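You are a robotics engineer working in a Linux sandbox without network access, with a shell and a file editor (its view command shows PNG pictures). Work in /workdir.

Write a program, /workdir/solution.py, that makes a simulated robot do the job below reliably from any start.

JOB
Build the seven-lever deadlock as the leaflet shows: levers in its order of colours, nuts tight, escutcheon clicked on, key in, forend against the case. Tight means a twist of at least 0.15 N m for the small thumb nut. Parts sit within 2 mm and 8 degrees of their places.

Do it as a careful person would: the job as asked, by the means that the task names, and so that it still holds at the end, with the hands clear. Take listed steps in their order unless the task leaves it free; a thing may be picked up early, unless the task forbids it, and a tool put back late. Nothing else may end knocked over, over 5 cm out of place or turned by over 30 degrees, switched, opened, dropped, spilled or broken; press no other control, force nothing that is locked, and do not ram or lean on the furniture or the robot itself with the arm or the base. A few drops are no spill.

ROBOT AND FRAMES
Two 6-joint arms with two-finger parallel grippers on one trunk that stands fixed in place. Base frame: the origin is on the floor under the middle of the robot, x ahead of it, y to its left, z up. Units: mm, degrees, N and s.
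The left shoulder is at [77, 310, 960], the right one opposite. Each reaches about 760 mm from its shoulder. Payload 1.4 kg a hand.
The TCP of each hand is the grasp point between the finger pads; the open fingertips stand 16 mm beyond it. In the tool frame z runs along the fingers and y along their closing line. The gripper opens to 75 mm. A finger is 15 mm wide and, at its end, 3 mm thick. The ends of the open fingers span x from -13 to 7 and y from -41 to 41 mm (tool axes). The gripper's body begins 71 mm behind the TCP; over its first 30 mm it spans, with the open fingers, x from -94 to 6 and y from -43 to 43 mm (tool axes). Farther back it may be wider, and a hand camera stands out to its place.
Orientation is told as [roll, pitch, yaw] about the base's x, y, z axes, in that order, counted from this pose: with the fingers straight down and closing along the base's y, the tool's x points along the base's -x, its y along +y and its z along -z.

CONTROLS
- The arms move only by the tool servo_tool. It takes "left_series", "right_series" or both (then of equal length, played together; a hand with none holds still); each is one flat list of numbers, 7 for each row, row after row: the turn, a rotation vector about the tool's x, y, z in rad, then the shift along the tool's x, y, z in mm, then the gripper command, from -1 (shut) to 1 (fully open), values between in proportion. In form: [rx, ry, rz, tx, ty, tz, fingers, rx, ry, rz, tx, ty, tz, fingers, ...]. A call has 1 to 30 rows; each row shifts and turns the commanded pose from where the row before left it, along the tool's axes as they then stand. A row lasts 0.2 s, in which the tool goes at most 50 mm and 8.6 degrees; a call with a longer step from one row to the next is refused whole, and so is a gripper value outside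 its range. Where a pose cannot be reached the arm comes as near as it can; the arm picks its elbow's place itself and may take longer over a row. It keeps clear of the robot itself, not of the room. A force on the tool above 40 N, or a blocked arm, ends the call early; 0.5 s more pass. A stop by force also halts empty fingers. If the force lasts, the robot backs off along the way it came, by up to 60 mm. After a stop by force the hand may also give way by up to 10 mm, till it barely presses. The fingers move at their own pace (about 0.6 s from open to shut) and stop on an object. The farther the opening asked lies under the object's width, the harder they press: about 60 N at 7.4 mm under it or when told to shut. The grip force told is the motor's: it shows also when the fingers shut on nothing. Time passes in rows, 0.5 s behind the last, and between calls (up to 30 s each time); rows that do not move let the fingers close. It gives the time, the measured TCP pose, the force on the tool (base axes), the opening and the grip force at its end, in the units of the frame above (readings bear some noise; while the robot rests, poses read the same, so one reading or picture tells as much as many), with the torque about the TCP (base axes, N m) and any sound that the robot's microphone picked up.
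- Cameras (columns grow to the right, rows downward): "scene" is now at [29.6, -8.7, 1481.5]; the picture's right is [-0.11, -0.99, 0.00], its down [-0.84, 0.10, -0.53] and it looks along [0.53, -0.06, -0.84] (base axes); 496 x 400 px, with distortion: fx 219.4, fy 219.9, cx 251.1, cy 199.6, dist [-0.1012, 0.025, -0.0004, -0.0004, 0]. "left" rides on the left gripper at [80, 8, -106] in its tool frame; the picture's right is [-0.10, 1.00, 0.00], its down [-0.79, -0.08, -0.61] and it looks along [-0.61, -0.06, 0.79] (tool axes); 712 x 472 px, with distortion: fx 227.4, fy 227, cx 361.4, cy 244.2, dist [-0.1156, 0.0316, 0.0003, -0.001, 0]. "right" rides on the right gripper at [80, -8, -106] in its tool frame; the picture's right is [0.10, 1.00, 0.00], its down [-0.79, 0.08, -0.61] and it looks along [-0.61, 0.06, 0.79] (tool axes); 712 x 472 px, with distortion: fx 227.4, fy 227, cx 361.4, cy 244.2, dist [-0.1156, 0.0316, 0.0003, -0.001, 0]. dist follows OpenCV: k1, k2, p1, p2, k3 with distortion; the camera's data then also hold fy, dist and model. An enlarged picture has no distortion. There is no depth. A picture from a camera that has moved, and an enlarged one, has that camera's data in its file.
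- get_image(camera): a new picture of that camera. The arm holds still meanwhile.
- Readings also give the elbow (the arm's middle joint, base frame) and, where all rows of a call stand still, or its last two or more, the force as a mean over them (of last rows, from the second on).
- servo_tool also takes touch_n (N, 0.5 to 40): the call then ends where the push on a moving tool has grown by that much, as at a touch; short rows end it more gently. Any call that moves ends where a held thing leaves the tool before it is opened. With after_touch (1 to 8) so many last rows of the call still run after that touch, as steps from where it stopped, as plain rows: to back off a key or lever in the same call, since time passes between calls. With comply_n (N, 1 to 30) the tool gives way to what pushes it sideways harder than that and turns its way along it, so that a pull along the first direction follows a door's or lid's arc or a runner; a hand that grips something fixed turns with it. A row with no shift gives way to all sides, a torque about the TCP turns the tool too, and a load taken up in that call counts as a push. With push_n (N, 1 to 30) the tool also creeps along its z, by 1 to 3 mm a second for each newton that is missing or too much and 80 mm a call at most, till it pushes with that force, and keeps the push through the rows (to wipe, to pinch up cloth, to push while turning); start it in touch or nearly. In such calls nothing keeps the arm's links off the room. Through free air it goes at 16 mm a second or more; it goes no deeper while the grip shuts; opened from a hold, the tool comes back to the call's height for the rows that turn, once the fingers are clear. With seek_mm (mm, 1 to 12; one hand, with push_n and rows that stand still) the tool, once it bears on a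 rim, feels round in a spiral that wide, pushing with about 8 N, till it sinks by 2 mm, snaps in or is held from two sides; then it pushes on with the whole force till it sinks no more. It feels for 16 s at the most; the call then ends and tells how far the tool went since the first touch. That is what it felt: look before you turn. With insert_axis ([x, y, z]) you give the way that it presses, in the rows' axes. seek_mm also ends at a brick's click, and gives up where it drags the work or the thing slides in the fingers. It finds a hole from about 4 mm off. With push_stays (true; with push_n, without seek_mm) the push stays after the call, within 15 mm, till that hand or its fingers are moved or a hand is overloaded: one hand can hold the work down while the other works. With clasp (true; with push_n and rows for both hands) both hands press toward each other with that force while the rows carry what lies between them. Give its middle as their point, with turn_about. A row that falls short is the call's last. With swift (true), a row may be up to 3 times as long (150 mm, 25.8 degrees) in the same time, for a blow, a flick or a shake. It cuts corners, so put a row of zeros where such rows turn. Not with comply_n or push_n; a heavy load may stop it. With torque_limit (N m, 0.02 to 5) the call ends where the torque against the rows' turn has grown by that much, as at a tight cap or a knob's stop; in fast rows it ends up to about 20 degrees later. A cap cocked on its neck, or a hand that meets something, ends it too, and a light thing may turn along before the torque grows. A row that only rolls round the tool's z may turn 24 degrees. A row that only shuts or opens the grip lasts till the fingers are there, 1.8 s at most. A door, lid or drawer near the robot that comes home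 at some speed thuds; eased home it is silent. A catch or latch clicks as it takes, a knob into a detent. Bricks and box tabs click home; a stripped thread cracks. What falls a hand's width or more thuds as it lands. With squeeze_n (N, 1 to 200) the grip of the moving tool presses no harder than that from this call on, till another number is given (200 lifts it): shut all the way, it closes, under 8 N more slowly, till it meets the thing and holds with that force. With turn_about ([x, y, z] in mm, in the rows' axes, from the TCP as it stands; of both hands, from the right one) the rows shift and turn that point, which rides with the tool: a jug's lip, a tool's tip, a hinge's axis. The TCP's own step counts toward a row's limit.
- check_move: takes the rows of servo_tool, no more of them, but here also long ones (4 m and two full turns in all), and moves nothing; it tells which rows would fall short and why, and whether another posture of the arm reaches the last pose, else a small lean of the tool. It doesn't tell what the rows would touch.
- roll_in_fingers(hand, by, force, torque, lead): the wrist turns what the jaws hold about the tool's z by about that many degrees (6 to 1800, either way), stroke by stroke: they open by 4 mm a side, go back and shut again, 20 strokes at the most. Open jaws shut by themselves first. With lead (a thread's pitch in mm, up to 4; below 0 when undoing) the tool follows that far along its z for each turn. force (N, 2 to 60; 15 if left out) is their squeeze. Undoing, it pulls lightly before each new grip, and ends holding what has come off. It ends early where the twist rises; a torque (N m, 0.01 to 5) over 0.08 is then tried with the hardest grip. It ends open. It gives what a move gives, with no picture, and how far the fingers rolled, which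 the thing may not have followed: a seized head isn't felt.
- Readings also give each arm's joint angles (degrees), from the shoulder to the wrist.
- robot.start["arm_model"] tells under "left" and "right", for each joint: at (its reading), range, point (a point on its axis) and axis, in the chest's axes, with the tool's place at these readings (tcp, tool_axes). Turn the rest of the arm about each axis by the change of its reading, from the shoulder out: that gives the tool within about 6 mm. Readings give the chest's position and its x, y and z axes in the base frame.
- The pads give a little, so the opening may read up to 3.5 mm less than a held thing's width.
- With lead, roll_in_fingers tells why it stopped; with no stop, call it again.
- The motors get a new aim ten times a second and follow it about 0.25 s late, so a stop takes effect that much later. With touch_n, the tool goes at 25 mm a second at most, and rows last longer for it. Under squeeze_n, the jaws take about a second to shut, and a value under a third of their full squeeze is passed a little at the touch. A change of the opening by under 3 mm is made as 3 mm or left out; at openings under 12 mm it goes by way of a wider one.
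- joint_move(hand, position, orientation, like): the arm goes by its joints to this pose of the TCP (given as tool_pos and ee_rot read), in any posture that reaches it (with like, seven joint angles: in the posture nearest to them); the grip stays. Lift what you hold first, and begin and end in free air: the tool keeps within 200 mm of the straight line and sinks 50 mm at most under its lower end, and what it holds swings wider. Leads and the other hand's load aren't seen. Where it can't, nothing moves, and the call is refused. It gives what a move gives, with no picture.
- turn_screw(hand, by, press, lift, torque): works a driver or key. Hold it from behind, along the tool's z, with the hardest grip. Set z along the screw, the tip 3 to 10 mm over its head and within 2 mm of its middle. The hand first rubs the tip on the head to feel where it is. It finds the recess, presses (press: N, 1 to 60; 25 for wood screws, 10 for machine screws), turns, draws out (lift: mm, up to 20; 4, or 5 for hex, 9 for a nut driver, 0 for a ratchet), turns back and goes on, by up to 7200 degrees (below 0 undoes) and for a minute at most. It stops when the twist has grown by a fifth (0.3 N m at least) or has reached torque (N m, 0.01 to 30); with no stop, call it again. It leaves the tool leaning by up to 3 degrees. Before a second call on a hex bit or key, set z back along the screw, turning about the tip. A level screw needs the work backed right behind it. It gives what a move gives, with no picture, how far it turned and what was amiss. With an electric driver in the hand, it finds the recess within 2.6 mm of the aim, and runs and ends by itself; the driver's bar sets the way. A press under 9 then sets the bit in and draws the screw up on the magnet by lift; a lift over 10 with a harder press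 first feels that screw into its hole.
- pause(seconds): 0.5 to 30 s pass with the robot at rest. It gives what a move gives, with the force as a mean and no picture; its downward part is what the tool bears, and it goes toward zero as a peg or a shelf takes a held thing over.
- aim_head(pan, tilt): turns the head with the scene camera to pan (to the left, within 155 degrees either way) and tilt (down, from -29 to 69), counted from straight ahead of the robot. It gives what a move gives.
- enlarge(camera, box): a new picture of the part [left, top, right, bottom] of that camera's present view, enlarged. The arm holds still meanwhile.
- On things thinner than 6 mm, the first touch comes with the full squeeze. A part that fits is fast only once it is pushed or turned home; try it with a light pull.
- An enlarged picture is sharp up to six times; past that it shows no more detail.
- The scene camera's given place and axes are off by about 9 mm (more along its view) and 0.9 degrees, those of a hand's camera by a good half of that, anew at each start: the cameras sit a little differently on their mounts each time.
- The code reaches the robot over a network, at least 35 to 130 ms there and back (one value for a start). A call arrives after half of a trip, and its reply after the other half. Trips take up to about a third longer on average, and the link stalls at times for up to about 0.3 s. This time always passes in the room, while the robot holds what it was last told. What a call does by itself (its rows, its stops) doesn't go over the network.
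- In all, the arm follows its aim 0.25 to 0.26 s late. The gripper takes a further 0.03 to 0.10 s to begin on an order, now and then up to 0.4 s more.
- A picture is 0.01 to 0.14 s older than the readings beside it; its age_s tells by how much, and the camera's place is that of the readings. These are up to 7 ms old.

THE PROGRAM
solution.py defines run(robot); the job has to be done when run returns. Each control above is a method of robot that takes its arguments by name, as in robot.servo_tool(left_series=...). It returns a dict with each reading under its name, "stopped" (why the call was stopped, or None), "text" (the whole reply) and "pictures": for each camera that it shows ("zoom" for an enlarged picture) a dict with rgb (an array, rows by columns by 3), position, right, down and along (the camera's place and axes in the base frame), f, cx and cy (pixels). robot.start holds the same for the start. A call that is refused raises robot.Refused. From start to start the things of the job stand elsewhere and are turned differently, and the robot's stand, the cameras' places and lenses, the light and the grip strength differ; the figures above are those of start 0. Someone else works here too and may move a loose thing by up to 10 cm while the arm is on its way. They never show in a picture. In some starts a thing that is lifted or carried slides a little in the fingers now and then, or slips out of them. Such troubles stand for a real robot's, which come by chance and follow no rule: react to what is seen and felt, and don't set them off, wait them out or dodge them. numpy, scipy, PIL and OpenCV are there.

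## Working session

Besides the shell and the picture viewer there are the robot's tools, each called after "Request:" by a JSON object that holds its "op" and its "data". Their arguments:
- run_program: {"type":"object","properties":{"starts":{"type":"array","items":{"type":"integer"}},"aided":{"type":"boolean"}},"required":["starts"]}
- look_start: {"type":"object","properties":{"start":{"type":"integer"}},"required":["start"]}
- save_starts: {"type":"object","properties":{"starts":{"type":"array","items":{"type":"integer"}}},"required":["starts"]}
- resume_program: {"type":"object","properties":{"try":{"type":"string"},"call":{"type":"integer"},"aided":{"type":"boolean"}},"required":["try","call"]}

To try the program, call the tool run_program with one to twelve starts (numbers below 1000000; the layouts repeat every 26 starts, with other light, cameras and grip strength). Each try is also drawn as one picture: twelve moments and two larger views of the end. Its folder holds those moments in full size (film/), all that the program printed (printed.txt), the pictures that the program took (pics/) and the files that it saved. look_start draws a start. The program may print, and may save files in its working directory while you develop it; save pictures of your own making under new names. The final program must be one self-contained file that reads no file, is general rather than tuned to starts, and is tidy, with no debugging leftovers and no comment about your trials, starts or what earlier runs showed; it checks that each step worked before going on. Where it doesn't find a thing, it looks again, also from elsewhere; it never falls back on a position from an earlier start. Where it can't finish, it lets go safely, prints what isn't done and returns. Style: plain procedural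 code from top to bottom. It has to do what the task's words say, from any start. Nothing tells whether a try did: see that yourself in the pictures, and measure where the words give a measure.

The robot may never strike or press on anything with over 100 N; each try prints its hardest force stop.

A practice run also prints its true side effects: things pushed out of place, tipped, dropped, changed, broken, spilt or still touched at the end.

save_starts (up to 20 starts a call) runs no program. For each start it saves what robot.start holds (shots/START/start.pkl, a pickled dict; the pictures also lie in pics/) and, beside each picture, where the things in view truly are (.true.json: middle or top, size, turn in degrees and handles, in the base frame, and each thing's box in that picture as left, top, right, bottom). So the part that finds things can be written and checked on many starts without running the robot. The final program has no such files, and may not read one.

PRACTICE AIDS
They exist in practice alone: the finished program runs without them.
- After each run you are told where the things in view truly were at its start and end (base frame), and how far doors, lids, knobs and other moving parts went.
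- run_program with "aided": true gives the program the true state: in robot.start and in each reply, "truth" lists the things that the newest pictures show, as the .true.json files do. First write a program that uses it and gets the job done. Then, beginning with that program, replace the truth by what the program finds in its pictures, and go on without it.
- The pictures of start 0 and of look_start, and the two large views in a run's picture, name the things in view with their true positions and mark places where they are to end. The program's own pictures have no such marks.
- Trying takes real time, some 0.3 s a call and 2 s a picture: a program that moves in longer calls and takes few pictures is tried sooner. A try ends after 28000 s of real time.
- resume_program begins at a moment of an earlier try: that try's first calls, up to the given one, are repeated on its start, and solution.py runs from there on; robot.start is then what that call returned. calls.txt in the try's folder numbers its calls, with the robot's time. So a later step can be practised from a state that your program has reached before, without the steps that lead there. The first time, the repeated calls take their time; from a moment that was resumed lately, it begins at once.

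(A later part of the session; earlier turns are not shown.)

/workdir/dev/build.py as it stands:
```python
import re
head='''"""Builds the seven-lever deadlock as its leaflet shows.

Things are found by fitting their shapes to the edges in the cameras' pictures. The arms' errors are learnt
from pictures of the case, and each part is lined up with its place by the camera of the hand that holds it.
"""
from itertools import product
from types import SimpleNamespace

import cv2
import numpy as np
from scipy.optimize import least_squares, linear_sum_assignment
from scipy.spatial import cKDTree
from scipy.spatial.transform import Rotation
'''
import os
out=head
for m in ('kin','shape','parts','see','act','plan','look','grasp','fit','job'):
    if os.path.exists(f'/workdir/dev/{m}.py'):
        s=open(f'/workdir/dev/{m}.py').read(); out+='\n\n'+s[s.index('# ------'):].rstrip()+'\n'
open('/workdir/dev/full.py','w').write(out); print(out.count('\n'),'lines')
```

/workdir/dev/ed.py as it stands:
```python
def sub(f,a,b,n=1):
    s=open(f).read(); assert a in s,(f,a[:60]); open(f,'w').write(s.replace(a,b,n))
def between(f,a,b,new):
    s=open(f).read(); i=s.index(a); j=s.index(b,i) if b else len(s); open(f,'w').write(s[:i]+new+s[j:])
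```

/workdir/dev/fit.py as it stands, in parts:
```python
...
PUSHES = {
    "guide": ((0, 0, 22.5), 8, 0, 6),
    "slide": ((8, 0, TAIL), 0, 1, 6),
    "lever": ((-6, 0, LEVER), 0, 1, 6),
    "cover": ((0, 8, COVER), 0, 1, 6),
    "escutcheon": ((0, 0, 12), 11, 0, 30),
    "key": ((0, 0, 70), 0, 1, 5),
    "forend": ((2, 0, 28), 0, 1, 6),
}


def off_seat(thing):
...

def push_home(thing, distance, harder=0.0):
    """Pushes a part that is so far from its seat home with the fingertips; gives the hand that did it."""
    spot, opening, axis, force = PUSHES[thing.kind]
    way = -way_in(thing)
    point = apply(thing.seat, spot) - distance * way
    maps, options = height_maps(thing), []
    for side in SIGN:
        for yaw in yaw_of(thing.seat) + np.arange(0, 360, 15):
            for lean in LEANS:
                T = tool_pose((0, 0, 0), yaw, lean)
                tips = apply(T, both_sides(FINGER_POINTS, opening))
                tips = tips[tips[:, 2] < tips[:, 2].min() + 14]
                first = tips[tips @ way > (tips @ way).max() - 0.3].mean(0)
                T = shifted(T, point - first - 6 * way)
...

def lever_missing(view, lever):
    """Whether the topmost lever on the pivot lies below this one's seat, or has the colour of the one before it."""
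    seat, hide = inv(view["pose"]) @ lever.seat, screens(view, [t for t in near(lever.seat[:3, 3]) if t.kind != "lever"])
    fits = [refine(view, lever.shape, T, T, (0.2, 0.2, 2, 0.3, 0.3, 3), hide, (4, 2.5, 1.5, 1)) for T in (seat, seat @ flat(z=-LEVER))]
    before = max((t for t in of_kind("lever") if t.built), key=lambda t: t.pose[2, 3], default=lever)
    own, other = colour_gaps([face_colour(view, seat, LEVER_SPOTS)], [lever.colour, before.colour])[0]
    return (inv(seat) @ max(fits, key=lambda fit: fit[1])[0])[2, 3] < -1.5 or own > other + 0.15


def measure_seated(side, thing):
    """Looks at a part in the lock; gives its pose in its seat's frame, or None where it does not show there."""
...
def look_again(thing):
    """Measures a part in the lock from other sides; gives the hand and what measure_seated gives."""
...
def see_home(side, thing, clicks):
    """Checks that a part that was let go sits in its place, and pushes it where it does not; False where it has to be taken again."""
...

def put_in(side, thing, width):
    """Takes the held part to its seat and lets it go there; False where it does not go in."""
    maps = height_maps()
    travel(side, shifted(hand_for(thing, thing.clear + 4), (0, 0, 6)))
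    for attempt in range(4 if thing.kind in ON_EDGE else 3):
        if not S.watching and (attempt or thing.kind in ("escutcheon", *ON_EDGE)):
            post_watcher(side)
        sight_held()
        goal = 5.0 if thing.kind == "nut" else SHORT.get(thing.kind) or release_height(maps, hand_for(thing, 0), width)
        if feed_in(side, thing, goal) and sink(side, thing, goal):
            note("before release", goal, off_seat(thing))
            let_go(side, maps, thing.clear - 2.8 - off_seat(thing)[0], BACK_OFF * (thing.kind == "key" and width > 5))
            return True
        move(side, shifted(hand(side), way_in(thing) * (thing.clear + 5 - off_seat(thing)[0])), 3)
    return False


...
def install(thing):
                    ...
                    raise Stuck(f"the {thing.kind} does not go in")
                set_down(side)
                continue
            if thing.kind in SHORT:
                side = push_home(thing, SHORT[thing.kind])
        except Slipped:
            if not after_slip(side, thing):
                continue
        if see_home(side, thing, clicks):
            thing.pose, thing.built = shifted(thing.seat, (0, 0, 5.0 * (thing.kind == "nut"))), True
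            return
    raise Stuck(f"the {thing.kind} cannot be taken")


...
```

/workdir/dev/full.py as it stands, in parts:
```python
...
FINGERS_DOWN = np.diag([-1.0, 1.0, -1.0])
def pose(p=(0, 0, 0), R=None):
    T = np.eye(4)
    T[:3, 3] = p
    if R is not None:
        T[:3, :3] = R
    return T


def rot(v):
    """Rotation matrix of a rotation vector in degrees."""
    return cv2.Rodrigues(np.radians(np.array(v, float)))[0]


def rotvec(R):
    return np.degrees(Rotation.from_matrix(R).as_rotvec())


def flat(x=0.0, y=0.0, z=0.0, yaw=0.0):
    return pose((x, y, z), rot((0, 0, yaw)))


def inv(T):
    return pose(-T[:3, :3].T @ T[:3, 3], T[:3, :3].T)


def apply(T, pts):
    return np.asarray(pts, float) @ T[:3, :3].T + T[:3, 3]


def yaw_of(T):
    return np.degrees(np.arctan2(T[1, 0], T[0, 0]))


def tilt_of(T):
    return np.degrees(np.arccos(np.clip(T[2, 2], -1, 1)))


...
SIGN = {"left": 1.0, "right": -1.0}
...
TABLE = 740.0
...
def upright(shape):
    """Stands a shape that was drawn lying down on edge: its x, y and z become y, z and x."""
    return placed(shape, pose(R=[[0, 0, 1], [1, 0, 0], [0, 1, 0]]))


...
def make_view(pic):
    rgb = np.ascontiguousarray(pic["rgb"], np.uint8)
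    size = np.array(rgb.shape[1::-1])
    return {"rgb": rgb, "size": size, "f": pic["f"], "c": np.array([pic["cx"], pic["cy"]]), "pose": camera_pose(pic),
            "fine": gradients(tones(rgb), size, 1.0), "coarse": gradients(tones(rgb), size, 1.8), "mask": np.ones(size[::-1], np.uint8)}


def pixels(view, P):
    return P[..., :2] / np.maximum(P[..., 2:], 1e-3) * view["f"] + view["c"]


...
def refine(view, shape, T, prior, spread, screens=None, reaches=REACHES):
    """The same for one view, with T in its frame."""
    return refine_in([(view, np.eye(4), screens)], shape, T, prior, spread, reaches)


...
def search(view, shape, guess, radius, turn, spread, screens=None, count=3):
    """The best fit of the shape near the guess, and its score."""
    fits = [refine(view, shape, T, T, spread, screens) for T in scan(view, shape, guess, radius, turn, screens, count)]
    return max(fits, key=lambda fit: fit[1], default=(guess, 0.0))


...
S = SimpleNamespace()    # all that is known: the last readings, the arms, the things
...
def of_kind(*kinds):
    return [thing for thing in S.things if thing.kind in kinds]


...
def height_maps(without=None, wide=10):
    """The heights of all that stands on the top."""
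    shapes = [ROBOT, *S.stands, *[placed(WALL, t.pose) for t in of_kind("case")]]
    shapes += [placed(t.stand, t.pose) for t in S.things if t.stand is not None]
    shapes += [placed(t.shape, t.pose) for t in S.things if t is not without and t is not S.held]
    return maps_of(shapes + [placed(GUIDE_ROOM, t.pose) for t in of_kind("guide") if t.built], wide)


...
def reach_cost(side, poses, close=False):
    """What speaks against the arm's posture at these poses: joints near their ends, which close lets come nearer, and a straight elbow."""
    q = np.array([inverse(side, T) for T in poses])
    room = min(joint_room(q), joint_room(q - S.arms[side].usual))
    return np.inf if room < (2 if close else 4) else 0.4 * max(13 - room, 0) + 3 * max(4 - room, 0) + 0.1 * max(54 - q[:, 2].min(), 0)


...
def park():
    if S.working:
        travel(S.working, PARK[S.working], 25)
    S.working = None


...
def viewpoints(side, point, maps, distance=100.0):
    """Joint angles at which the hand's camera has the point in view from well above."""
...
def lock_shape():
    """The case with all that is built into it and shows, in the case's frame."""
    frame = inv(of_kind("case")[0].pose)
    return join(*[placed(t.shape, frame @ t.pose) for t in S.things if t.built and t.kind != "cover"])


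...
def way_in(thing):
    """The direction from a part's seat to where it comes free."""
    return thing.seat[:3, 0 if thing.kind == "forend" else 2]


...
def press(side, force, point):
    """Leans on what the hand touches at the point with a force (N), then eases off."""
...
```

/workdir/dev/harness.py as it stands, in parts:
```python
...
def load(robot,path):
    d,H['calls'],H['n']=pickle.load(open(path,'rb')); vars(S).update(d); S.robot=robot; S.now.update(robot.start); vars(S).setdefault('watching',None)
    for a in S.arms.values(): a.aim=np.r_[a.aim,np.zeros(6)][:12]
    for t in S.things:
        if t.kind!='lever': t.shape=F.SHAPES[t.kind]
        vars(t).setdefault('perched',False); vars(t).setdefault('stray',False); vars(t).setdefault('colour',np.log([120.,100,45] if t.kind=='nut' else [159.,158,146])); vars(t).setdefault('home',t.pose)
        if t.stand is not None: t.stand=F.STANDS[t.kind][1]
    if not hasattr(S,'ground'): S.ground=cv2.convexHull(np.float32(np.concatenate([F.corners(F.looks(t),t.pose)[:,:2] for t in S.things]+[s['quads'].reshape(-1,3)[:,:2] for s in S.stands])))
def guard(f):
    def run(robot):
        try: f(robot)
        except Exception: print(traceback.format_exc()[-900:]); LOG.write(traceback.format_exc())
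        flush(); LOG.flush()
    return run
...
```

```bash
cd /workdir; python3 - <<'EOF'
import cv2,numpy as np
rows=[]
for s,ids in (('079_start175',(649,657,747)),('079_start170',(641,649,720)),('078_start160',(638,647,719))):
    rows.append(np.hstack([cv2.resize((255*(cv2.imread(f'runs/{s}/pics/{i}_zoom.png')/255.)**.7).astype(np.uint8),(570,378)) for i in ids]))
cv2.imwrite('pics/m.png',np.vstack(rows))
EOF
cat runs/079_start175/pics/657_zoom.json; grep -n "CHECKPOINT" runs/077_start140/log.txt | tail -4; sed -n '655,666p' runs/077_start140/calls.txt; grep -n "def look_at_lock" -A32 dev/look.py; grep -n "def find_in_hand" -A40 dev/look.py
```

```text
{"position": [399.0, 1.5, 908.5], "right": [-0.0365, 0.9993, -0.0022], "down": [0.4378, 0.018, 0.8989], "along": [0.8984, 0.0318, -0.4381], "f": 681.0, "cx": 359.6, "cy": 496.2, "age_s": 0.034}414:593 1367s v146 CHECKPOINT lost escutcheon real 1531
454:636 1468s v163 CHECKPOINT escutcheon real 1709
479:665 1535s v171 CHECKPOINT key real 1783
504:703 1667s v180 CHECKPOINT forend real 1986
655 1519.0 s enlarge
656 1520.3 s enlarge
657 1523.2 s servo_tool
658 1525.0 s servo_tool
659 1526.8 s servo_tool
660 1528.6 s servo_tool
661 1529.6 s servo_tool
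662 1531.5 s servo_tool
663 1533.9 s servo_tool
664 1535.1 s servo_tool
665 1535.3 s enlarge
666 1542.4 s servo_tool
582:def look_at_lock(side, seated=None):
583-    """Finds where the hand truly is from a picture of the lock; gives the view, or None where the lock does not show."""
584-    case = of_kind("case")[0]
585-    points = corners(SHAPES["case"], case.pose, (4, -8, 0))
586-    if S.held or seated:
587-        points = np.vstack([points, corners(S.held.shape, held_pose(), 6) if S.held else corners(seated.shape, seated.seat, 3)])
588-    view = look(side, points)
589-    hide = screens(view, [t for t in near(case.pose[:3, 3]) if not t.built])
590-    if S.held:
591-        hide = np.concatenate([hide, apply(inv(view["pose"]) @ held_pose(), looks(S.held)["quads"])])
592-    guess, shape, spread = inv(view["pose"]) @ case.pose, lock_shape(), (0.3, 0.3, 0.6, 4, 4, 3)
593-    T, score = max(refine(view, shape, guess, guess, spread, hide), search(view, shape, guess, 6, 0, spread, hide, 1), key=lambda fit: fit[1])
594-    for z in (0, -9, 9):
595-        if score < 0.42:
596-            T, score = max((T, score), search(view, shape, guess @ flat(z=z), 22, 3, (1.5, 1.5, 2, 6, 6, 6), hide), key=lambda fit: fit[1])
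597-    note("lock", score, inv(guess) @ T)
598-    if score < 0.36:
599-        return None
600-    view["pose"] = case.pose @ inv(T)
601-    place_hand(side, view["pose"] @ inv(S.arms[side].mount))
602-    return view
603-
604-
605-def find_in_hand(views):
606-    """Measures how the held part sits in the fingers, where it may have slid; False where it does not show well enough."""
607-    guess, shape, H = held_pose(), looks(S.held), hand(S.working)
608-    sights = [(view, inv(view["pose"]), screens(view, near(H[:3, 3]))) for view in views]
609-    turns = S.held.kind != "nut"
610-    spread = (1.5, 1.5, 1.5 if turns else 0.01, 2, 2, 2)
611-
612-    def best(starts):
613-        return max((refine_in(sights, shape, P, P, spread) for P in starts), key=lambda fit: fit[1], default=(guess, 0.0))
614-
605:def find_in_hand(views):
606-    """Measures how the held part sits in the fingers, where it may have slid; False where it does not show well enough."""
607-    guess, shape, H = held_pose(), looks(S.held), hand(S.working)
608-    sights = [(view, inv(view["pose"]), screens(view, near(H[:3, 3]))) for view in views]
609-    turns = S.held.kind != "nut"
610-    spread = (1.5, 1.5, 1.5 if turns else 0.01, 2, 2, 2)
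611-
612-    def best(starts):
613-        return max((refine_in(sights, shape, P, P, spread) for P in starts), key=lambda fit: fit[1], default=(guess, 0.0))
614-
615-    def scanned(P, radius, turn, count):
616-        view, C, hide = sights[0]
617-        return [] if S.held.kind in ON_EDGE else [view["pose"] @ T for T in scan(view, shape, C @ P, radius, turn * turns, hide, count)]
618-
619-    T, score = best([guess])
620-    slid = [shifted(guess, 4 * H[:3, :3] @ (np.cos(a), 0, np.sin(a))) for a in np.arange(8) * np.pi / 4]
621-    other = best(slid + scanned(guess, 4, 4, 2))
622-    T, score = other if other[1] > score + 0.03 else (T, score)
623-    if score < (0.3 if S.held.kind == "cover" else 0.5):
624-        rolls = range(-12, 13, 6) if S.held.kind == "key" and S.width > 20 else (0,)
625-        swings = [rot((0, tilt, 0) + roll * S.in_hand[:3, 0]) for tilt in range(-21, 22, 7) for roll in rolls]
626-        tilted = [H @ pose((0, 0, 12 + z), swing) @ flat(z=-12) @ S.in_hand for swing in swings for z in (-3, 0, 3)]
627-        other = best([Q for P in tilted for Q in scanned(P, 7, 6, 1) or [P]])
628-        T, score = other if other[1] > score + 0.1 else (T, score)
629-    note("in hand", S.held, score, inv(guess) @ T)
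630-    if score > 0.33:
631-        S.in_hand = inv(H) @ T
632-    return score > 0.33
```

View /workdir/pics/m.png

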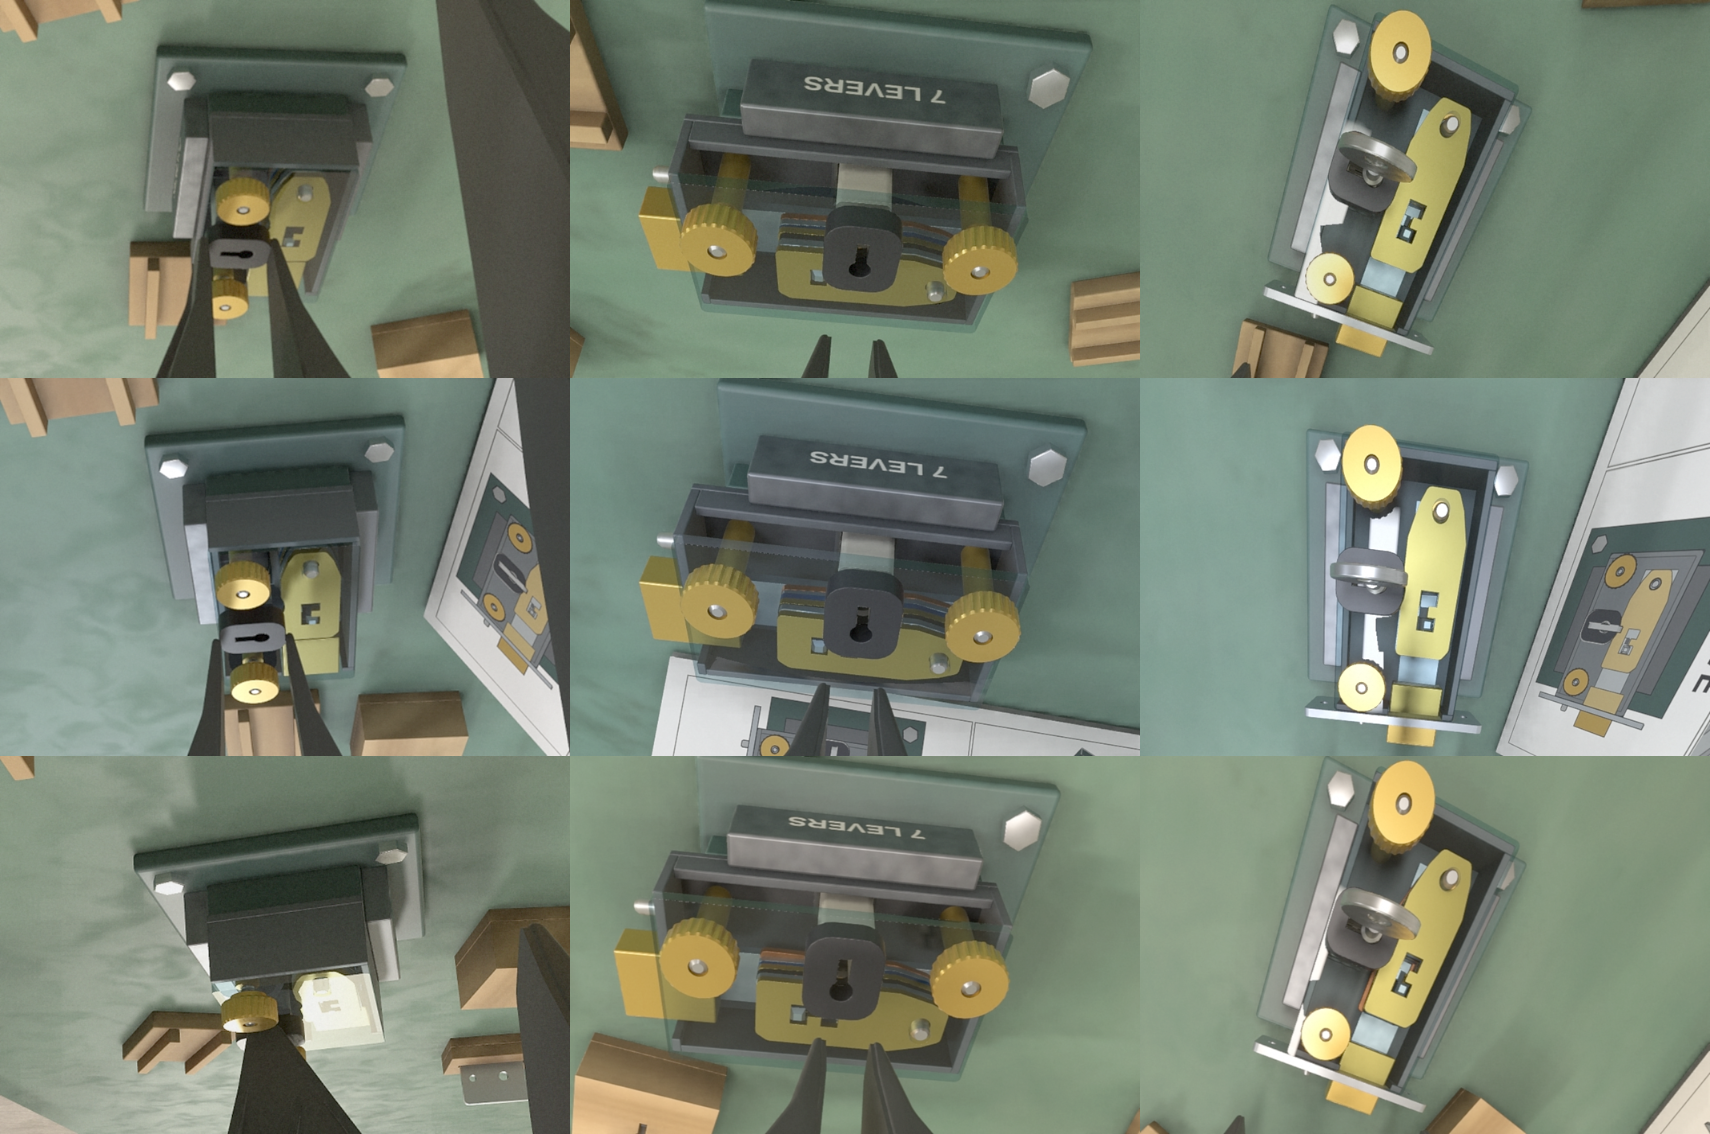

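```bash
cd /workdir/dev; cat plan.py
```

```text
from act import *

# ---------------------------------------------------------------- room for the hands
CELL = 0.5
MAP_LOW, MAP_SIZE = np.array([0.0, -750.0]), np.array([2000, 3000])
PARK = {"left": tool_pose((250, 410, 980)), "right": tool_pose((250, -470, 980))}


def surface(quads, step):
    """Points spread over faces."""
    points = []
    for a, b, c, d in quads:
        n, m = (int(max(np.linalg.norm(p), np.linalg.norm(q)) / step) + 2 for p, q in ((b - a, c - d), (d - a, c - b)))
        u, v = (g.reshape(-1, 1) for g in np.meshgrid(np.linspace(0, 1, n), np.linspace(0, 1, m)))
        points.append((a + u * (b - a)) * (1 - v) + (d + u * (c - d)) * v)
    return np.unique(np.concatenate(points).round(1), axis=0)


FINGER_POINTS = surface(SHAPES["finger"]["quads"], 2.0)
FINGER_POINTS[:, 0] -= np.clip(-3 - FINGER_POINTS[:, 0] / 2, 0, 2)
ROOT_POINTS = surface(block(-96, 6, 1.5, 23, -71, -56)["quads"], 12.0)
HAND_CAMERA = placed(block(-11, 11, -32, 32, -23, 0), pose((80, 0, -106), rot((0, -37.5, 0))))
BODY = join(block(-94, 6, -43, 43, -101, -71), block(-94, 6, -50, 50, -250, -101), block(6, 85, -32, 32, -135, -118), HAND_CAMERA)
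BODY_POINTS = surface(BODY["quads"], 12.0)


def of_kind(*kinds):
    return [thing for thing in S.things if thing.kind in kinds]


def looks(thing):
    """The thing with its stand as a camera sees it: the cover hides nothing."""
    shape = {**thing.shape, "quads": thing.shape["quads"][:0]} if thing.kind == "cover" else thing.shape
    return shape if thing.stand is None else join(shape, thing.stand)


def rest_of(thing):
    """The rest that is nearest to how a part lies."""
    return max(RESTS[thing.kind], key=lambda rest: rest[2, :3] @ thing.pose[2, :3])


def is_squat(thing, rest):
    """Whether a part lies steadily in that rest, rather than standing on a narrow side."""
    size = np.ptp(apply(rest, thing.shape["quads"]), axis=(0, 1))
    return size[2] < 1.5 * size[:2].min()


def middle_of(thing, T=None):
    return corners(thing.shape, thing.pose if T is None else T).mean(0)


def maps_of(shapes, wide=10):
    """The heights of shapes over the top, in tenths of a mm: as they are, widened by 2.5 mm, and widened by wide."""
    quads = np.concatenate([shape["quads"] for shape in shapes])
    quads = quads[np.cross(quads[:, 2] - quads[:, 0], quads[:, 3] - quads[:, 1])[:, 2] > 1e-3]
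    for _ in range(8):
        steep = np.abs(quads[:, [0, 3], 2] - quads[:, [1, 2], 2]).max(1) > 1.5
        a, b, c, d = quads[steep].transpose(1, 0, 2)
        halves = [np.stack([a, (a + b) / 2, (c + d) / 2, d], 1), np.stack([(a + b) / 2, b, c, (c + d) / 2], 1)]
        quads = np.roll(np.concatenate([quads[~steep], *halves]), 1, 1)
    top = np.zeros(MAP_SIZE[::-1], np.uint16)
    for quad in quads[np.argsort(quads[..., 2].max(1))]:
        cv2.fillConvexPoly(top, np.int32((quad[:, :2] - MAP_LOW) / CELL * 8), max(10 * (quad[:, 2].max() - TABLE), 0), shift=3)
    disc = cv2.getStructuringElement(cv2.MORPH_ELLIPSE, (11, 11))
    return {"tight": top, "near": cv2.dilate(top, disc), "wide": cv2.dilate(top, np.ones((int(2 * wide / CELL) + 1,) * 2, np.uint8))}


def height_maps(without=None, wide=10):
    """The heights of all that stands on the top."""
    shapes = [ROBOT, *S.stands, *[placed(WALL, t.pose) for t in of_kind("case")]]
    shapes += [placed(t.stand, t.pose) for t in S.things if t.stand is not None]
    shapes += [placed(t.shape, t.pose) for t in S.things if t is not without and t is not S.held]
    return maps_of(shapes + [placed(GUIDE_ROOM, t.pose) for t in of_kind("guide") if t.built], wide)


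def bare_room(top):
    """A map of how far the top is bare all round."""
    return cv2.distanceTransform(np.uint8(top == 0), cv2.DIST_L2, 3) * CELL


def map_at(grid, points):
    i = np.clip(np.round((points[:, :2] - MAP_LOW) / CELL).astype(int), 0, MAP_SIZE - 1)
    return grid[i[:, 1], i[:, 0]]


def heights_at(top, points):
    """How high things stand at the points; the trunk leaves room under it."""
    heights = TABLE + map_at(top, points) / 10
    return np.where((heights == TRUNK_Z) & (points[:, 2] < TRUNK_LOW - 15), TABLE, heights)


def headroom(top, points):
    """How far the points could be lowered before one of them meets something."""
    return (points[:, 2] - heights_at(top, points)).min()


def hover(top, points):
    """How far a part's points are above what they lie on, but for a few that may lie against or under something higher."""
    over = points[:, 2] - heights_at(top, points)
    sunk = over < -11
    return over[~sunk].min() if sunk.mean() < 0.12 else over.min()


def both_sides(points, opening):
    """Points of one finger, for both fingers at that opening."""
    points = points + (0, opening / 2, 0)
    return np.concatenate([points, points * (1, -1, 1)])


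def bulk(T, opening):
    """Points on the hand behind its fingers, with a margin below them."""
    return apply(T, np.concatenate([BODY_POINTS, both_sides(ROOT_POINTS, opening)])) - (0, 0, 4)


def finger_room(top, T, opening):
    return headroom(top, apply(T, both_sides(FINGER_POINTS, opening)))


def hand_room(maps, T, opening, margin):
    """How far the hand could be lowered from T before it meets something."""
    return min(finger_room(maps[margin], T, opening), headroom(maps["wide"], bulk(T, opening)))


def reach_cost(side, poses, close=False):
    """What speaks against the arm's posture at these poses: joints near their ends, which close lets come nearer, and a straight elbow."""
    q = np.array([inverse(side, T) for T in poses])
    room = min(joint_room(q), joint_room(q - S.arms[side].usual))
    return np.inf if room < (2 if close else 4) else 0.4 * max(13 - room, 0) + 3 * max(4 - room, 0) + 0.1 * max(54 - q[:, 2].min(), 0)


def trunk_cost(side, T, opening, close=False):
    """What speaks against the hand being at T, where the robot, going by its own readings, keeps it off the trunk."""
    own = forward(side, inverse(side, T) - S.arms[side].usual)
    outer = [(x, y * (opening / 2 + 23), -48) for x in (-66, 6.5) for y in (-1, 1)] + [(x, y, -71) for x in (-100, 6) for y in (-52, 52)]
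    points = np.vstack([apply(own, outer), [p for p in corners(HAND_CAMERA, own, 6) if p[2] < TRUNK_Z] or own[:3, 3]])
    room = points[:, 0].min() - TRUNK_X
    return np.inf if room < (-5 if close else 5) else 0.2 * max(20 - room, 0) + max(5 - room, 0)


def way_over(side, start, T, margin):
    """Joint angles from start to T that clear everything on the top by the margin; a held part is kept as low as that allows."""
    maps, opening = height_maps(), max(S.arms[side].opening, S.now[side + "_opening"])
    laden = S.held is not None and side == S.working
    load = apply(S.in_hand, surface(S.held.shape["quads"], 8.0)) if laden else np.zeros((1, 3))
    for height in TABLE + np.arange(20, 320, 15):
        A, B = (shifted(P, (0, 0, max(height - P[2, 3], 0))) for P in (start, T))
        a, b = (np.clip(inverse(side, P, Q_LOW[2] + 4), Q_LOW + 4, Q_HIGH - 4) for P in (A, B))
        mm, degrees = gap(A, B)
        shares = np.r_[0, eased(2 * int(max(mm / (18 if laden else 24), degrees / 4.5, abs(b - a).max() / 5)) + 4)]
        poses = np.array([forward(side, a + s * (b - a)) for s in shares])
        room = np.array([min(hand_room(maps, P, opening, "wide"), headroom(maps["wide"], apply(P, load))) - margin for P in poses])
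        if room.min() > 0:
            break
    if laden:
        room[[0, -1]] = np.minimum(room[[0, -1]], ((A - start)[2, 3], (B - T)[2, 3]))
        apart = np.linalg.norm(poses[:, None, :2, 3] - poses[:, :2, 3], axis=2)
        poses[:, 2, 3] -= (room.clip(0) + 0.8 * (apart - 15).clip(0)).min(1)
    up, down = (line(side, P, Q, 14) if gap(P, Q)[0] > 1 else [] for P, Q in ((start, poses[0]), (poses[-1], T)))
    return up + [inverse(side, P) for P in poses[2::2]] + down


def go_over(side, T, margin):
    """Takes the hand, and what it holds, over everything to T."""
    arm = S.arms[side]
    arm.offset = arm.usual
    for _ in range(3):
        if arm.lost:
            arm.lost = False
            glide(side, line(side, hand(side), shifted(hand(side), (0, 0, 15)), 8))
            anchor(side)
        if glide(side, way_over(side, hand(side), T, margin)):
            return
    raise Stuck(f"the {side} arm is stopped on its way")


def travel(side, T, margin=12.0):
    """Takes a hand to T to work there; the other one makes room first."""
    for other in {S.watching, S.working if S.working != side else None} - {None}:
        go_over(other, PARK[other], 25)
    S.working, S.watching = side, None
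    go_over(side, T, margin)


def park():
    if S.working:
        travel(S.working, PARK[S.working], 25)
    S.working = None
```

```bash
cd /workdir/dev; grep -n "def make_view" -A16 see.py; grep -n "def screens" -A16 look.py; grep -n "def lock_shape" -A10 look.py; grep -n "def near(" -A5 look.py; grep -n "def camera_pose" -A4 *.py | grep "^kin\|^see"
```

```text
37:def make_view(pic):
38-    rgb = np.ascontiguousarray(pic["rgb"], np.uint8)
39-    size = np.array(rgb.shape[1::-1])
40-    return {"rgb": rgb, "size": size, "f": pic["f"], "c": np.array([pic["cx"], pic["cy"]]), "pose": camera_pose(pic),
41-            "fine": gradients(tones(rgb), size, 1.0), "coarse": gradients(tones(rgb), size, 1.8), "mask": np.ones(size[::-1], np.uint8)}
42-
43-
44-def pixels(view, P):
45-    return P[..., :2] / np.maximum(P[..., 2:], 1e-3) * view["f"] + view["c"]
46-
47-
48-def hidden(P, quads, slack=0.3):
49-    """Which of the points (camera frame) lie behind one of the faces."""
50-    n = np.cross(quads[:, 2] - quads[:, 0], quads[:, 3] - quads[:, 1])
51-    d = np.einsum("ij,ij->i", n, quads[:, 0])
52-    uv = quads[..., :2] / np.maximum(quads[..., 2:], 1e-3)
53-    at = P[:, :2] / P[:, 2:]
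118:def screens(view, things):
119-    """The faces of the things, of the empty stands, of the robot and of the hands that are out, in the view's frame."""
120-    quads = [shape["quads"] for shape in (ROBOT, *S.stands)] + [apply(t.pose, looks(t)["quads"]) for t in things]
121-    quads += [apply(hand(side), fingers(S.now[side + "_opening"])["quads"]) for side in (S.working, S.watching) if side]
122-    if S.working not in (view["name"], None):
123-        quads.append(apply(hand(S.working), BODY["quads"]))
124-    return apply(inv(view["pose"]), np.concatenate(quads))
125-
126-
127-def add_missing(view, centre, half):
128-    """Seeks the parts that are still missing between the known things in a view, and levers also beside the known ones."""
129-    bare = blanked(view, screens(view, S.things))
130-    for kind, count in KIT.items():
131-        if len(of_kind(kind)) < count:
132-            found = sightings(bare, kind, centre, half, 15)
133-            for lever, aside in product(of_kind("lever"), (-58, 58) if kind == "lever" and view["name"] == "scene" else ()):
134-                found += sightings(bare, kind, apply(lever.pose, (0, aside, 0)), 12, 3)
576:def lock_shape():
577-    """The case with all that is built into it and shows, in the case's frame."""
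578-    frame = inv(of_kind("case")[0].pose)
579-    return join(*[placed(t.shape, frame @ t.pose) for t in S.things if t.built and t.kind != "cover"])
580-
581-
582-def look_at_lock(side, seated=None):
583-    """Finds where the hand truly is from a picture of the lock; gives the view, or None where the lock does not show."""
584-    case = of_kind("case")[0]
585-    points = corners(SHAPES["case"], case.pose, (4, -8, 0))
586-    if S.held or seated:
322:def near(point, without=None):
323-    return [t for t in S.things if t is not without and t is not S.held and np.linalg.norm(t.pose[:2, 3] - point[:2]) < 170]
324-
325-
326-def place_hand(side, T):
327-    """Takes it that the hand truly is at T."""
see.py:32:def camera_pose(pic):
see.py-33-    u, _, vt = np.linalg.svd(np.stack([pic["right"], pic["down"], pic["along"]], 1))
see.py-34-    return pose(pic["position"], u @ vt)
see.py-35-
see.py-36-
```

```bash
mkdir -p /tmp/w; cd /tmp/w; cat > kl.py <<'EOF'
import sys,pickle,glob,json; sys.path.insert(0,'/workdir/dev')
import full as F; from full import *
F.note=lambda *a:None
np.set_printoptions(precision=1,suppress=True)
d=pickle.load(open('/workdir/runs/077_start140/cp_665.pkl','rb'))[0]; vars(S).update(d)
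key=of_kind('key')[0]; key.built=False; case=of_kind('case')[0]; seat=inv(case.pose)@key.seat; shape=lock_shape()
C={'079_start175':(535,-5),'079_start170':(485,-55),'078_start160':(435,-5),'079_start176':(435,-55),'079_start166':(535,-5),'079_start163':(385,-5)}
for run in sys.argv[1:]:
    calls=[l.split() for l in open(f'/workdir/runs/{run}/calls.txt')]; en=[c[0] for c in calls if c[3]=='enlarge']
    fs=sorted(glob.glob(f'/workdir/runs/{run}/pics/*_zoom.png'),key=lambda f:int(f.split('/')[-1].split('_')[0]))
    P=flat(*C[run],TABLE,-90)
    for k in range(-20,0):
        n=int(en[k]); 
        if calls[n-2][3]=='enlarge' or n<len(calls) and calls[n][3]=='enlarge': continue
        f=fs[k]; pic=json.load(open(f[:-3]+'json')); pic['rgb']=cv2.imread(f)[...,::-1]; v=make_view(pic)
        g=inv(v['pose'])@P; hide=np.zeros((0,4,3))
        uv=pixels(v,apply(g,(0,0,40)))
        if not(0<uv[0]<712 and 0<uv[1]<472): continue
        T,s=max((search(v,shape,g@flat(z=z),22,3,(1.5,1.5,2,6,6,6),None) for z in(0,-9,9)),key=lambda f:f[1])
        for _ in range(2): T,s=refine(v,shape,T,T,(2,2,2,6,6,6),None)
        if s<.36: continue
        g=T@seat; hide=apply(T,shape['quads'])
        fits=[refine(v,key.shape,A,A,(2,2,2,1,1,1.5),hide,(4,2.5,1.5,1)) for A in [g]+[g@pose(R=rot((*t,0))) for t in product((-2,0,2),repeat=2)]]
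        K,ks=max(fits,key=lambda f:f[1]); D=inv(g)@K; D0=inv(g)@fits[0][0]
        print(run[-3:],'call',n,f[-12:-9],f'lock {s:.2f} key {ks:.2f}',D[:3,3],rotvec(D[:3,:3]),'mid',apply(D,(0,0,35))-(0,0,35),f'| from upright {fits[0][1]:.2f}',rotvec(D0[:3,:3]),flush=True)
EOF
(OMP_NUM_THREADS=1 python3 kl.py 079_start175 079_start170 078_start160 > a.txt 2>&1 &  OMP_NUM_THREADS=1 python3 kl.py 079_start176 079_start166 079_start163 > b.txt 2>&1; wait); cat a.txt b.txt
```

```text
175 call 642 700 lock 0.53 key 0.47 [-0.1 -0.1 -0.1] [ 2. -1. -0.] mid [-0.7 -1.3 -0.2] | from upright 0.42 [-0.1 -0.9 -0.2]
175 call 676 735 lock 0.56 key 0.74 [-0.6 -0.1  0.5] [ 2.1 -0.5 -0.4] mid [-0.9 -1.3  0.5] | from upright 0.53 [ 2.4 -1.  -1. ]
175 call 687 747 lock 0.58 key 0.74 [-0.8 -0.1  0.2] [ 2.  -0.3 -0.3] mid [-0.9 -1.3  0.2] | from upright 0.71 [ 1.8 -0.2 -0.3]
170 call 590 646 lock 0.51 key 0.22 [ 0.   0.1 -0.4] [2.7 2.2 0.1] mid [ 1.4 -1.6 -0.5] | from upright 0.17 [ 0.1  0.2 -0.1]
170 call 593 649 lock 0.59 key 0.15 [-0.5  0.3  0.8] [-2.  -1.6 -0. ] mid [-1.5  1.5  0.8] | from upright 0.03 [-0.  0. -0.]
170 call 601 657 lock 0.58 key 0.10 [-0.1  0.   0.6] [-2.6 -2.2 -0.1] mid [-1.5  1.6  0.6] | from upright 0.05 [ 0.1 -0.   0. ]
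170 call 625 682 lock 0.56 key 0.57 [-0.7 -0.8  0.3] [ 0.8  0.8 -0.4] mid [-0.2 -1.3  0.3] | from upright 0.56 [ 0.   0.9 -0.5]
170 call 651 709 lock 0.63 key 0.65 [-0.9  0.1  0.2] [2.4 1.1 0.2] mid [-0.2 -1.4  0.1] | from upright 0.47 [0.5 0.9 0.2]
170 call 662 720 lock 0.62 key 0.63 [-0.6 -0.   0.2] [2.3 0.4 0.2] mid [-0.3 -1.4  0.1] | from upright 0.46 [0.4 0.3 0.1]
160 call 587 643 lock 0.57 key 0.10 [0.6 0.1 0.1] [ 2.   1.1 -0.2] mid [ 1.3 -1.1  0.1] | from upright 0.07 [ 0.3  0.3 -0. ]
160 call 590 647 lock 0.57 key 0.25 [ 0.4  0.3 -0.1] [-1.5  1.3  1.8] mid [ 1.2  1.2 -0.1] | from upright 0.20 [-0.   2.1  1.3]
160 call 598 655 lock 0.58 key 0.10 [ 0.4  0.  -0. ] [-1.9  0.8 -0.3] mid [ 1.   1.2 -0.1] | from upright 0.06 [ 0.  -0.2  0. ]
160 call 625 682 lock 0.60 key 0.63 [ 0.5 -0.2  0.2] [ 1.9 -0.3 -0.1] mid [ 0.3 -1.3  0.2] | from upright 0.57 [ 1.3  0.  -0.5]
160 call 652 710 lock 0.62 key 0.70 [ 0.5  0.  -0.1] [ 1.7 -0.5  0.3] mid [ 0.2 -1.  -0.1] | from upright 0.70 [ 1.7 -0.5  0.3]
160 call 660 719 lock 0.62 key 0.71 [0.5 0.1 0.1] [ 1.9 -0.3  0.3] mid [ 0.3 -1.   0.1] | from upright 0.70 [ 1.6 -0.4  0.4]
176 call 543 598 lock 0.55 key 0.14 [-0.7 -0.  -0.3] [0.2 0.7 0.8] mid [-0.2 -0.2 -0.3] | from upright 0.14 [0.2 0.7 0.8]
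176 call 546 601 lock 0.56 key 0.17 [0.1 0.4 0.3] [ 2.1 -1.5 -0.1] mid [-0.8 -0.9  0.3] | from upright 0.09 [0.1 0.2 0.2]
176 call 555 610 lock 0.54 key 0.14 [ 0.1  0.1 -0.6] [-1.4  3.   0.2] mid [ 1.9  0.9 -0.6] | from upright 0.10 [-0.3  0.1  0.2]
176 call 580 636 lock 0.56 key 0.59 [-0.4 -0.1 -0.1] [ 0.1 -0.2 -0.1] mid [-0.5 -0.1 -0.1] | from upright 0.59 [ 0.1 -0.2 -0.1]
176 call 607 664 lock 0.59 key 0.73 [-0.8 -0.2  0.2] [-0.3  0.5  0.2] mid [-0.5 -0.1  0.2] | from upright 0.73 [-0.3  0.5  0.2]
176 call 616 673 lock 0.60 key 0.76 [-0.9 -0.3  0.1] [-0.4  0.5  0.2] mid [-0.5 -0.1  0.1] | from upright 0.76 [-0.4  0.5  0.2]
166 call 632 690 lock 0.53 key 0.05 [-0.3  0.2  0.6] [-0.2 -2.1  0. ] mid [-1.6  0.3  0.6] | from upright 0.05 [-0.4 -0.4 -0.2]
166 call 657 715 lock 0.52 key 0.52 [ 0.2 -0.  -0.2] [ 0.1 -0.2 -0.1] mid [ 0.1 -0.1 -0.2] | from upright 0.52 [ 0.1 -0.2 -0.1]
166 call 686 745 lock 0.56 key 0.60 [ 0.1 -0.3  0.1] [-0.6 -0.1 -0.1] mid [0.  0.1 0.1] | from upright 0.59 [-0.1  0.1  0.1]
166 call 697 757 lock 0.58 key 0.68 [-0.2 -0.2  0.1] [-0.4  0.2  0.1] mid [-0.1  0.1  0.1] | from upright 0.68 [-0.4  0.2  0.1]
163 call 715 778 lock 0.48 key 0.46 [-0.   0.2  0.1] [ 0.  -0.3  1.1] mid [-0.2  0.2  0.1] | from upright 0.45 [ 0.1 -0.4  0.8]
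163 call 746 809 lock 0.57 key 0.62 [ 0.   0.1 -0.1] [-1.  -0.2  0.7] mid [-0.1  0.7 -0.1] | from upright 0.61 [-0.6  0.   0.7]
163 call 754 818 lock 0.58 key 0.62 [-0.  -0.1 -0.2] [-1.2 -0.   0.7] mid [-0.1  0.6 -0.2] | from upright 0.61 [-1.   0.   0.7]
```

```bash
cd /workdir/dev && cat > e.py <<'EOF'
from ed import *
between('fit.py','def push_home(','    point = apply(thing.seat, spot)','''def push(thing, way, distance, spot, opening, axis, force):
    """Pushes a spot of a part with the fingertips along the way, by the distance that it is off its seat; gives the hand that did it."""
''')
sub('fit.py','''def lever_missing(''','''def push_home(thing, distance, harder=0.0):
    spot, opening, axis, force = PUSHES[thing.kind]
    return push(thing, -way_in(thing), distance, spot, opening, axis, force + harder)


def lever_missing(''')
sub('fit.py','''def put_in(''','''def stand_up(key):
    """Tips a key that leans into the keyhole's slot upright."""
    for _ in range(3):
        found = measure_seated(S.watching, key) if S.watching else None
        if found is None:
            found = look_again(key)[1]
        if found is None or rotvec(found[:3, :3])[0] < 1.3:
            return
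        push(key, key.seat[:3, 1], (BOW_EDGE - apply(found, BOW_EDGE))[1], BOW_EDGE, 0, 1, 0.3)


def put_in(''')
sub('fit.py','''    "forend": ((2, 0, 28), 0, 1, 6),
}
''','''    "forend": ((2, 0, 28), 0, 1, 6),
}
BOW_EDGE = np.array([0, -12.8, 58.8])    # where a leaning key is pushed upright
''')
sub('fit.py','''        if see_home(side, thing, clicks):
''','''        if see_home(side, thing, clicks):
            if thing.kind == "key":
                stand_up(thing)
''')
EOF
python3 e.py && python3 build.py && grep -n "def viewpoints" -A24 look.py
cat > /workdir/solution.py <<'EOF'
import sys; sys.path.insert(0,'/workdir/dev')
from harness import *
def r(robot):
    load(robot,'/workdir/runs/077_start140/cp_665.pkl'); key=F.of_kind('key')[0]; key.built=False
    F.stand_up(key); F.park()
run=guard(r)
EOF
```

```text
2545 lines
208:def viewpoints(side, point, maps, distance=100.0):
209-    """Joint angles at which the hand's camera has the point in view from well above."""
210-    found = []
211-    for yaw in range(-120, 121, 20):
212-        for lean in (0, -20, -40):
213-            T = tool_pose(point, yaw, lean) @ flat(-15 + 0.7 * lean, 0, -distance)
214-            q = inverse(side, T)
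215-            if joint_room(q) > 8 and hand_room(maps, T, 75, "wide") > 35:
216-                found.append(q)
217-    return found
218-
219-
220-def look_round(point, radius):
221-    """A hand camera's view of the top within radius of the point, or None where no hand can have one."""
222-    maps, over = height_maps(), (max(point[0], 310), point[1])
223-    for distance in (1.2 * radius, 1.2 * radius + 60, 1.2 * radius + 120):
224-        aim = np.array([min(over[0], 700), over[1], TABLE + 20])
225-        options = [(side, q) for side in SIGN for q in viewpoints(side, aim, maps, distance)]
226-        if options:
227-            cameras = [(forward(side, q) @ S.arms[side].mount)[:3, 3] for side, q in options]
228-            costs = [np.linalg.norm(C[:2] - over) + 60 * (side != S.working) for C, (side, _) in zip(cameras, options)]
229-            side, q = options[int(np.argmin(costs))]
230-            S.arms[side].opening = 75.0
231-            travel(side, forward(side, q), 25)
232-            return look(side, corners(block(-radius, radius, -radius, radius, 0, 30), flat(*point[:2], TABLE)))
```

Request:
{"op": "resume_program", "data": {"try": "077_start140", "call": 665, "aided": true}}

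```text
start 140: the program ran to its end; ended at 1565 s after 10 calls; force stops 0; side effects: none; picture: runs/080_start140/film.png
truly, at the start (base frame, mm): deadlock slide middle [630.0, -89.0, 751.0], turned -11.0 degrees; key guide middle [343.0, -339.0, 751.0], turned -175.0 degrees; deadlock lever middle [372.0, 134.0, 759.0], turned 170.0 degrees; deadlock lever middle [569.0, 229.0, 759.0], turned -152.0 degrees; deadlock lever middle [396.0, 247.0, 759.0], turned 169.0 degrees; deadlock lever middle [629.0, 130.0, 759.0], turned -147.0 degrees; deadlock lever middle [361.0, 77.0, 759.0], turned 165.0 degrees; deadlock lever middle [384.0, 190.0, 759.0], turned 169.0 degrees; deadlock lever middle [599.0, 179.0, 759.0], turned -147.0 degrees; deadlock cover middle [413.0, -200.0, 760.0], turned -89.0 degrees; deadlock key middle [638.0, -208.0, 781.0], turned -95.0 degrees; deadlock forend middle [637.0, -283.0, 763.0], turned -90.0 degrees; small thumb nut middle [542.0, -186.0, 745.0], turned -176.0 degrees; small thumb nut middle [439.0, -474.0, 745.0], turned 37.0 degrees; keyhole escutcheon middle [528.0, -267.0, 746.0], turned -78.0 degrees; latch plate middle [435.0, -661.0, 760.0], turned 3.0 degrees
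truly, at the end (base frame, mm): deadlock slide middle [545.0, -19.0, 776.0], turned -90.0 degrees; key guide middle [520.0, -1.0, 776.0], turned -90.0 degrees; deadlock lever middle [545.0, 4.0, 770.0], turned -89.0 degrees; deadlock lever middle [545.0, 4.0, 783.0], turned -90.0 degrees; deadlock lever middle [545.0, 4.0, 775.0], turned -89.0 degrees; deadlock lever middle [545.0, 4.0, 780.0], turned -89.0 degrees; deadlock lever middle [545.0, 4.0, 773.0], turned -89.0 degrees; deadlock lever middle [544.0, 4.0, 786.0], turned -91.0 degrees; deadlock cover middle [535.0, -5.0, 790.0], turned -91.0 degrees; deadlock key middle [524.0, -1.0, 800.0], turned -90.0 degrees; deadlock forend middle [637.0, -283.0, 763.0], turned -90.0 degrees; small thumb nut middle [519.0, -41.0, 798.0], turned 148.0 degrees; small thumb nut middle [518.0, 34.0, 798.0], turned 55.0 degrees; keyhole escutcheon middle [520.0, -1.0, 794.0], turned -91.0 degrees; long lever rest middle [378.0, 162.0, 749.0], turned -102.0 degrees; short lever rest middle [599.0, 179.0, 749.0], turned -59.0 degrees
Traceback (most recent call last):
  File "/workdir/dev/harness.py", line 72, in run
    try: f(robot)
         ~^^^^^^^
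  File "solution.py", line 5, in r
    F.stand_up(key); F.park()
    ~~~~~~~~~~^^^^^
  File "/workdir/dev/full.py", line 2292, in stand_up
    push(key, key.seat[:3, 1], (BOW_EDGE - apply(found, BOW_EDGE))[1], BOW_EDGE, 0, 1, 0.3)
    ~~~~^^^^^^^^^^^^^^^^^^^^^^^^^^^^^^^^^^^^^^^^^^^^^^^^^^^^^^^^^^^^^^^^^^^^^^^^^^^^^^^^^^^
  File "/workdir/dev/full.py", line 2205, in push
    press(side, (force + harder) * way, point)
                         ^^^^^^
NameError: name 'harder' is not defined
```

```bash
cd /workdir/dev && cat > e.py <<'EOF'
from ed import *
sub('fit.py','press(side, (force + harder) * way, point)','press(side, force * way, point)')
EOF
python3 e.py && python3 build.py; cat ../runs/080_start140/log.txt | head -12; cat > /tmp/w/pr.py <<'EOF'
import sys,pickle,glob,re; sys.path.insert(0,'/workdir/dev')
import full as F; from full import *
class Got(Exception): pass
def note(*a):
    if a[0]=='push': raise Got(a[1],round(yaw_of(a[2]@pose(R=FINGERS_DOWN))),round(180-tilt_of(a[2])),round(reach_cost(a[1],[a[2]]),1),(inv(key.seat)@a[2])[:3,3].round(1))
F.note=note
for r in sorted(glob.glob('/workdir/runs/0[67]*_start*/log.txt')):
    m=re.search(r'^(\d+) .*CHECKPOINT key',open(r).read(),re.M)
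    if not m: continue
    try: d=pickle.load(open(r[:-7]+f'cp_{m[1]}.pkl','rb'))[0]
    except Exception as e: continue
    vars(S).update(d); key=of_kind('key')[0]; c=tuple((of_kind('case')[0].pose[:2,3]/50+(.3,.1)).round()*50-(15,5))
    seen=globals().setdefault('seen',set())
    if c in seen: continue
    seen.add(c)
    try: push(key,key.seat[:3,1],2.5,BOW_EDGE,0,1,.3)
    except Exception as e: print(r[14:-8],m[1],[int(x) for x in c],repr(e),len([q for s in SIGN for q in viewpoints(s,key.seat[:3,3],height_maps(),85)]),flush=True)
EOF
python3 /tmp/w/pr.py
```

```text
2545 lines
667 1536s v172 lock 0.42 [-0.2 0.1 0.2|0.0 0.0 0.0]
667 1536s v172 seated key 0.64 0.64 [-0.4 0.4 0.1|2.4 0.6 -0.0]
667 1536s v172 push right [493.6 -2.2 835.2|164.4 -44.4 34.9]
671 1552s v173 lock 0.60 [-1.7 0.9 0.5|0.3 0.1 0.7]
Traceback (most recent call last):
  File "/workdir/dev/harness.py", line 72, in run
    try: f(robot)
         ~^^^^^^^
  File "solution.py", line 5, in r
    F.stand_up(key); F.park()
    ~~~~~~~~~~^^^^^
  File "/workdir/dev/full.py", line 2292, in stand_up
062_start86 614 [485, 45] Got('right', 149, 12, np.float64(0.3), array([ -2. , -30.4,  70.6])) 25
062_start87 664 [485, -5] Got('right', 150, 12, 0.0, array([ -2. , -30.4,  70.6])) 24
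062_start88 658 [535, -5] Got('right', 150, 24, np.float64(0.0), array([ -3.8, -32.8,  70.2])) 15
062_start89 701 [385, -55] Got('right', 151, 12, 0.0, array([ -2. , -30.4,  70.6])) 35
062_start92 599 [485, -55] Got('right', 152, 24, np.float64(0.3), array([ -3.8, -32.8,  70.2])) 25
062_start96 719 [535, -105] Stuck('no fingertip reaches the key to push it home') 22
074_start134 542 [435, -5] Got('right', 150, 12, 0.0, array([ -2. , -30.4,  70.6])) 20
074_start135 748 [435, 95] Got('left', -148, 24, 0.0, array([  3.8, -32.8,  70.2])) 17
074_start136 641 [535, -55] Got('right', 150, 24, np.float64(1.8), array([ -3.8, -32.8,  70.2])) 7
077_start150 596 [435, -55] Got('right', 150, 24, 0.0, array([ -3.8, -32.8,  70.2])) 30
```

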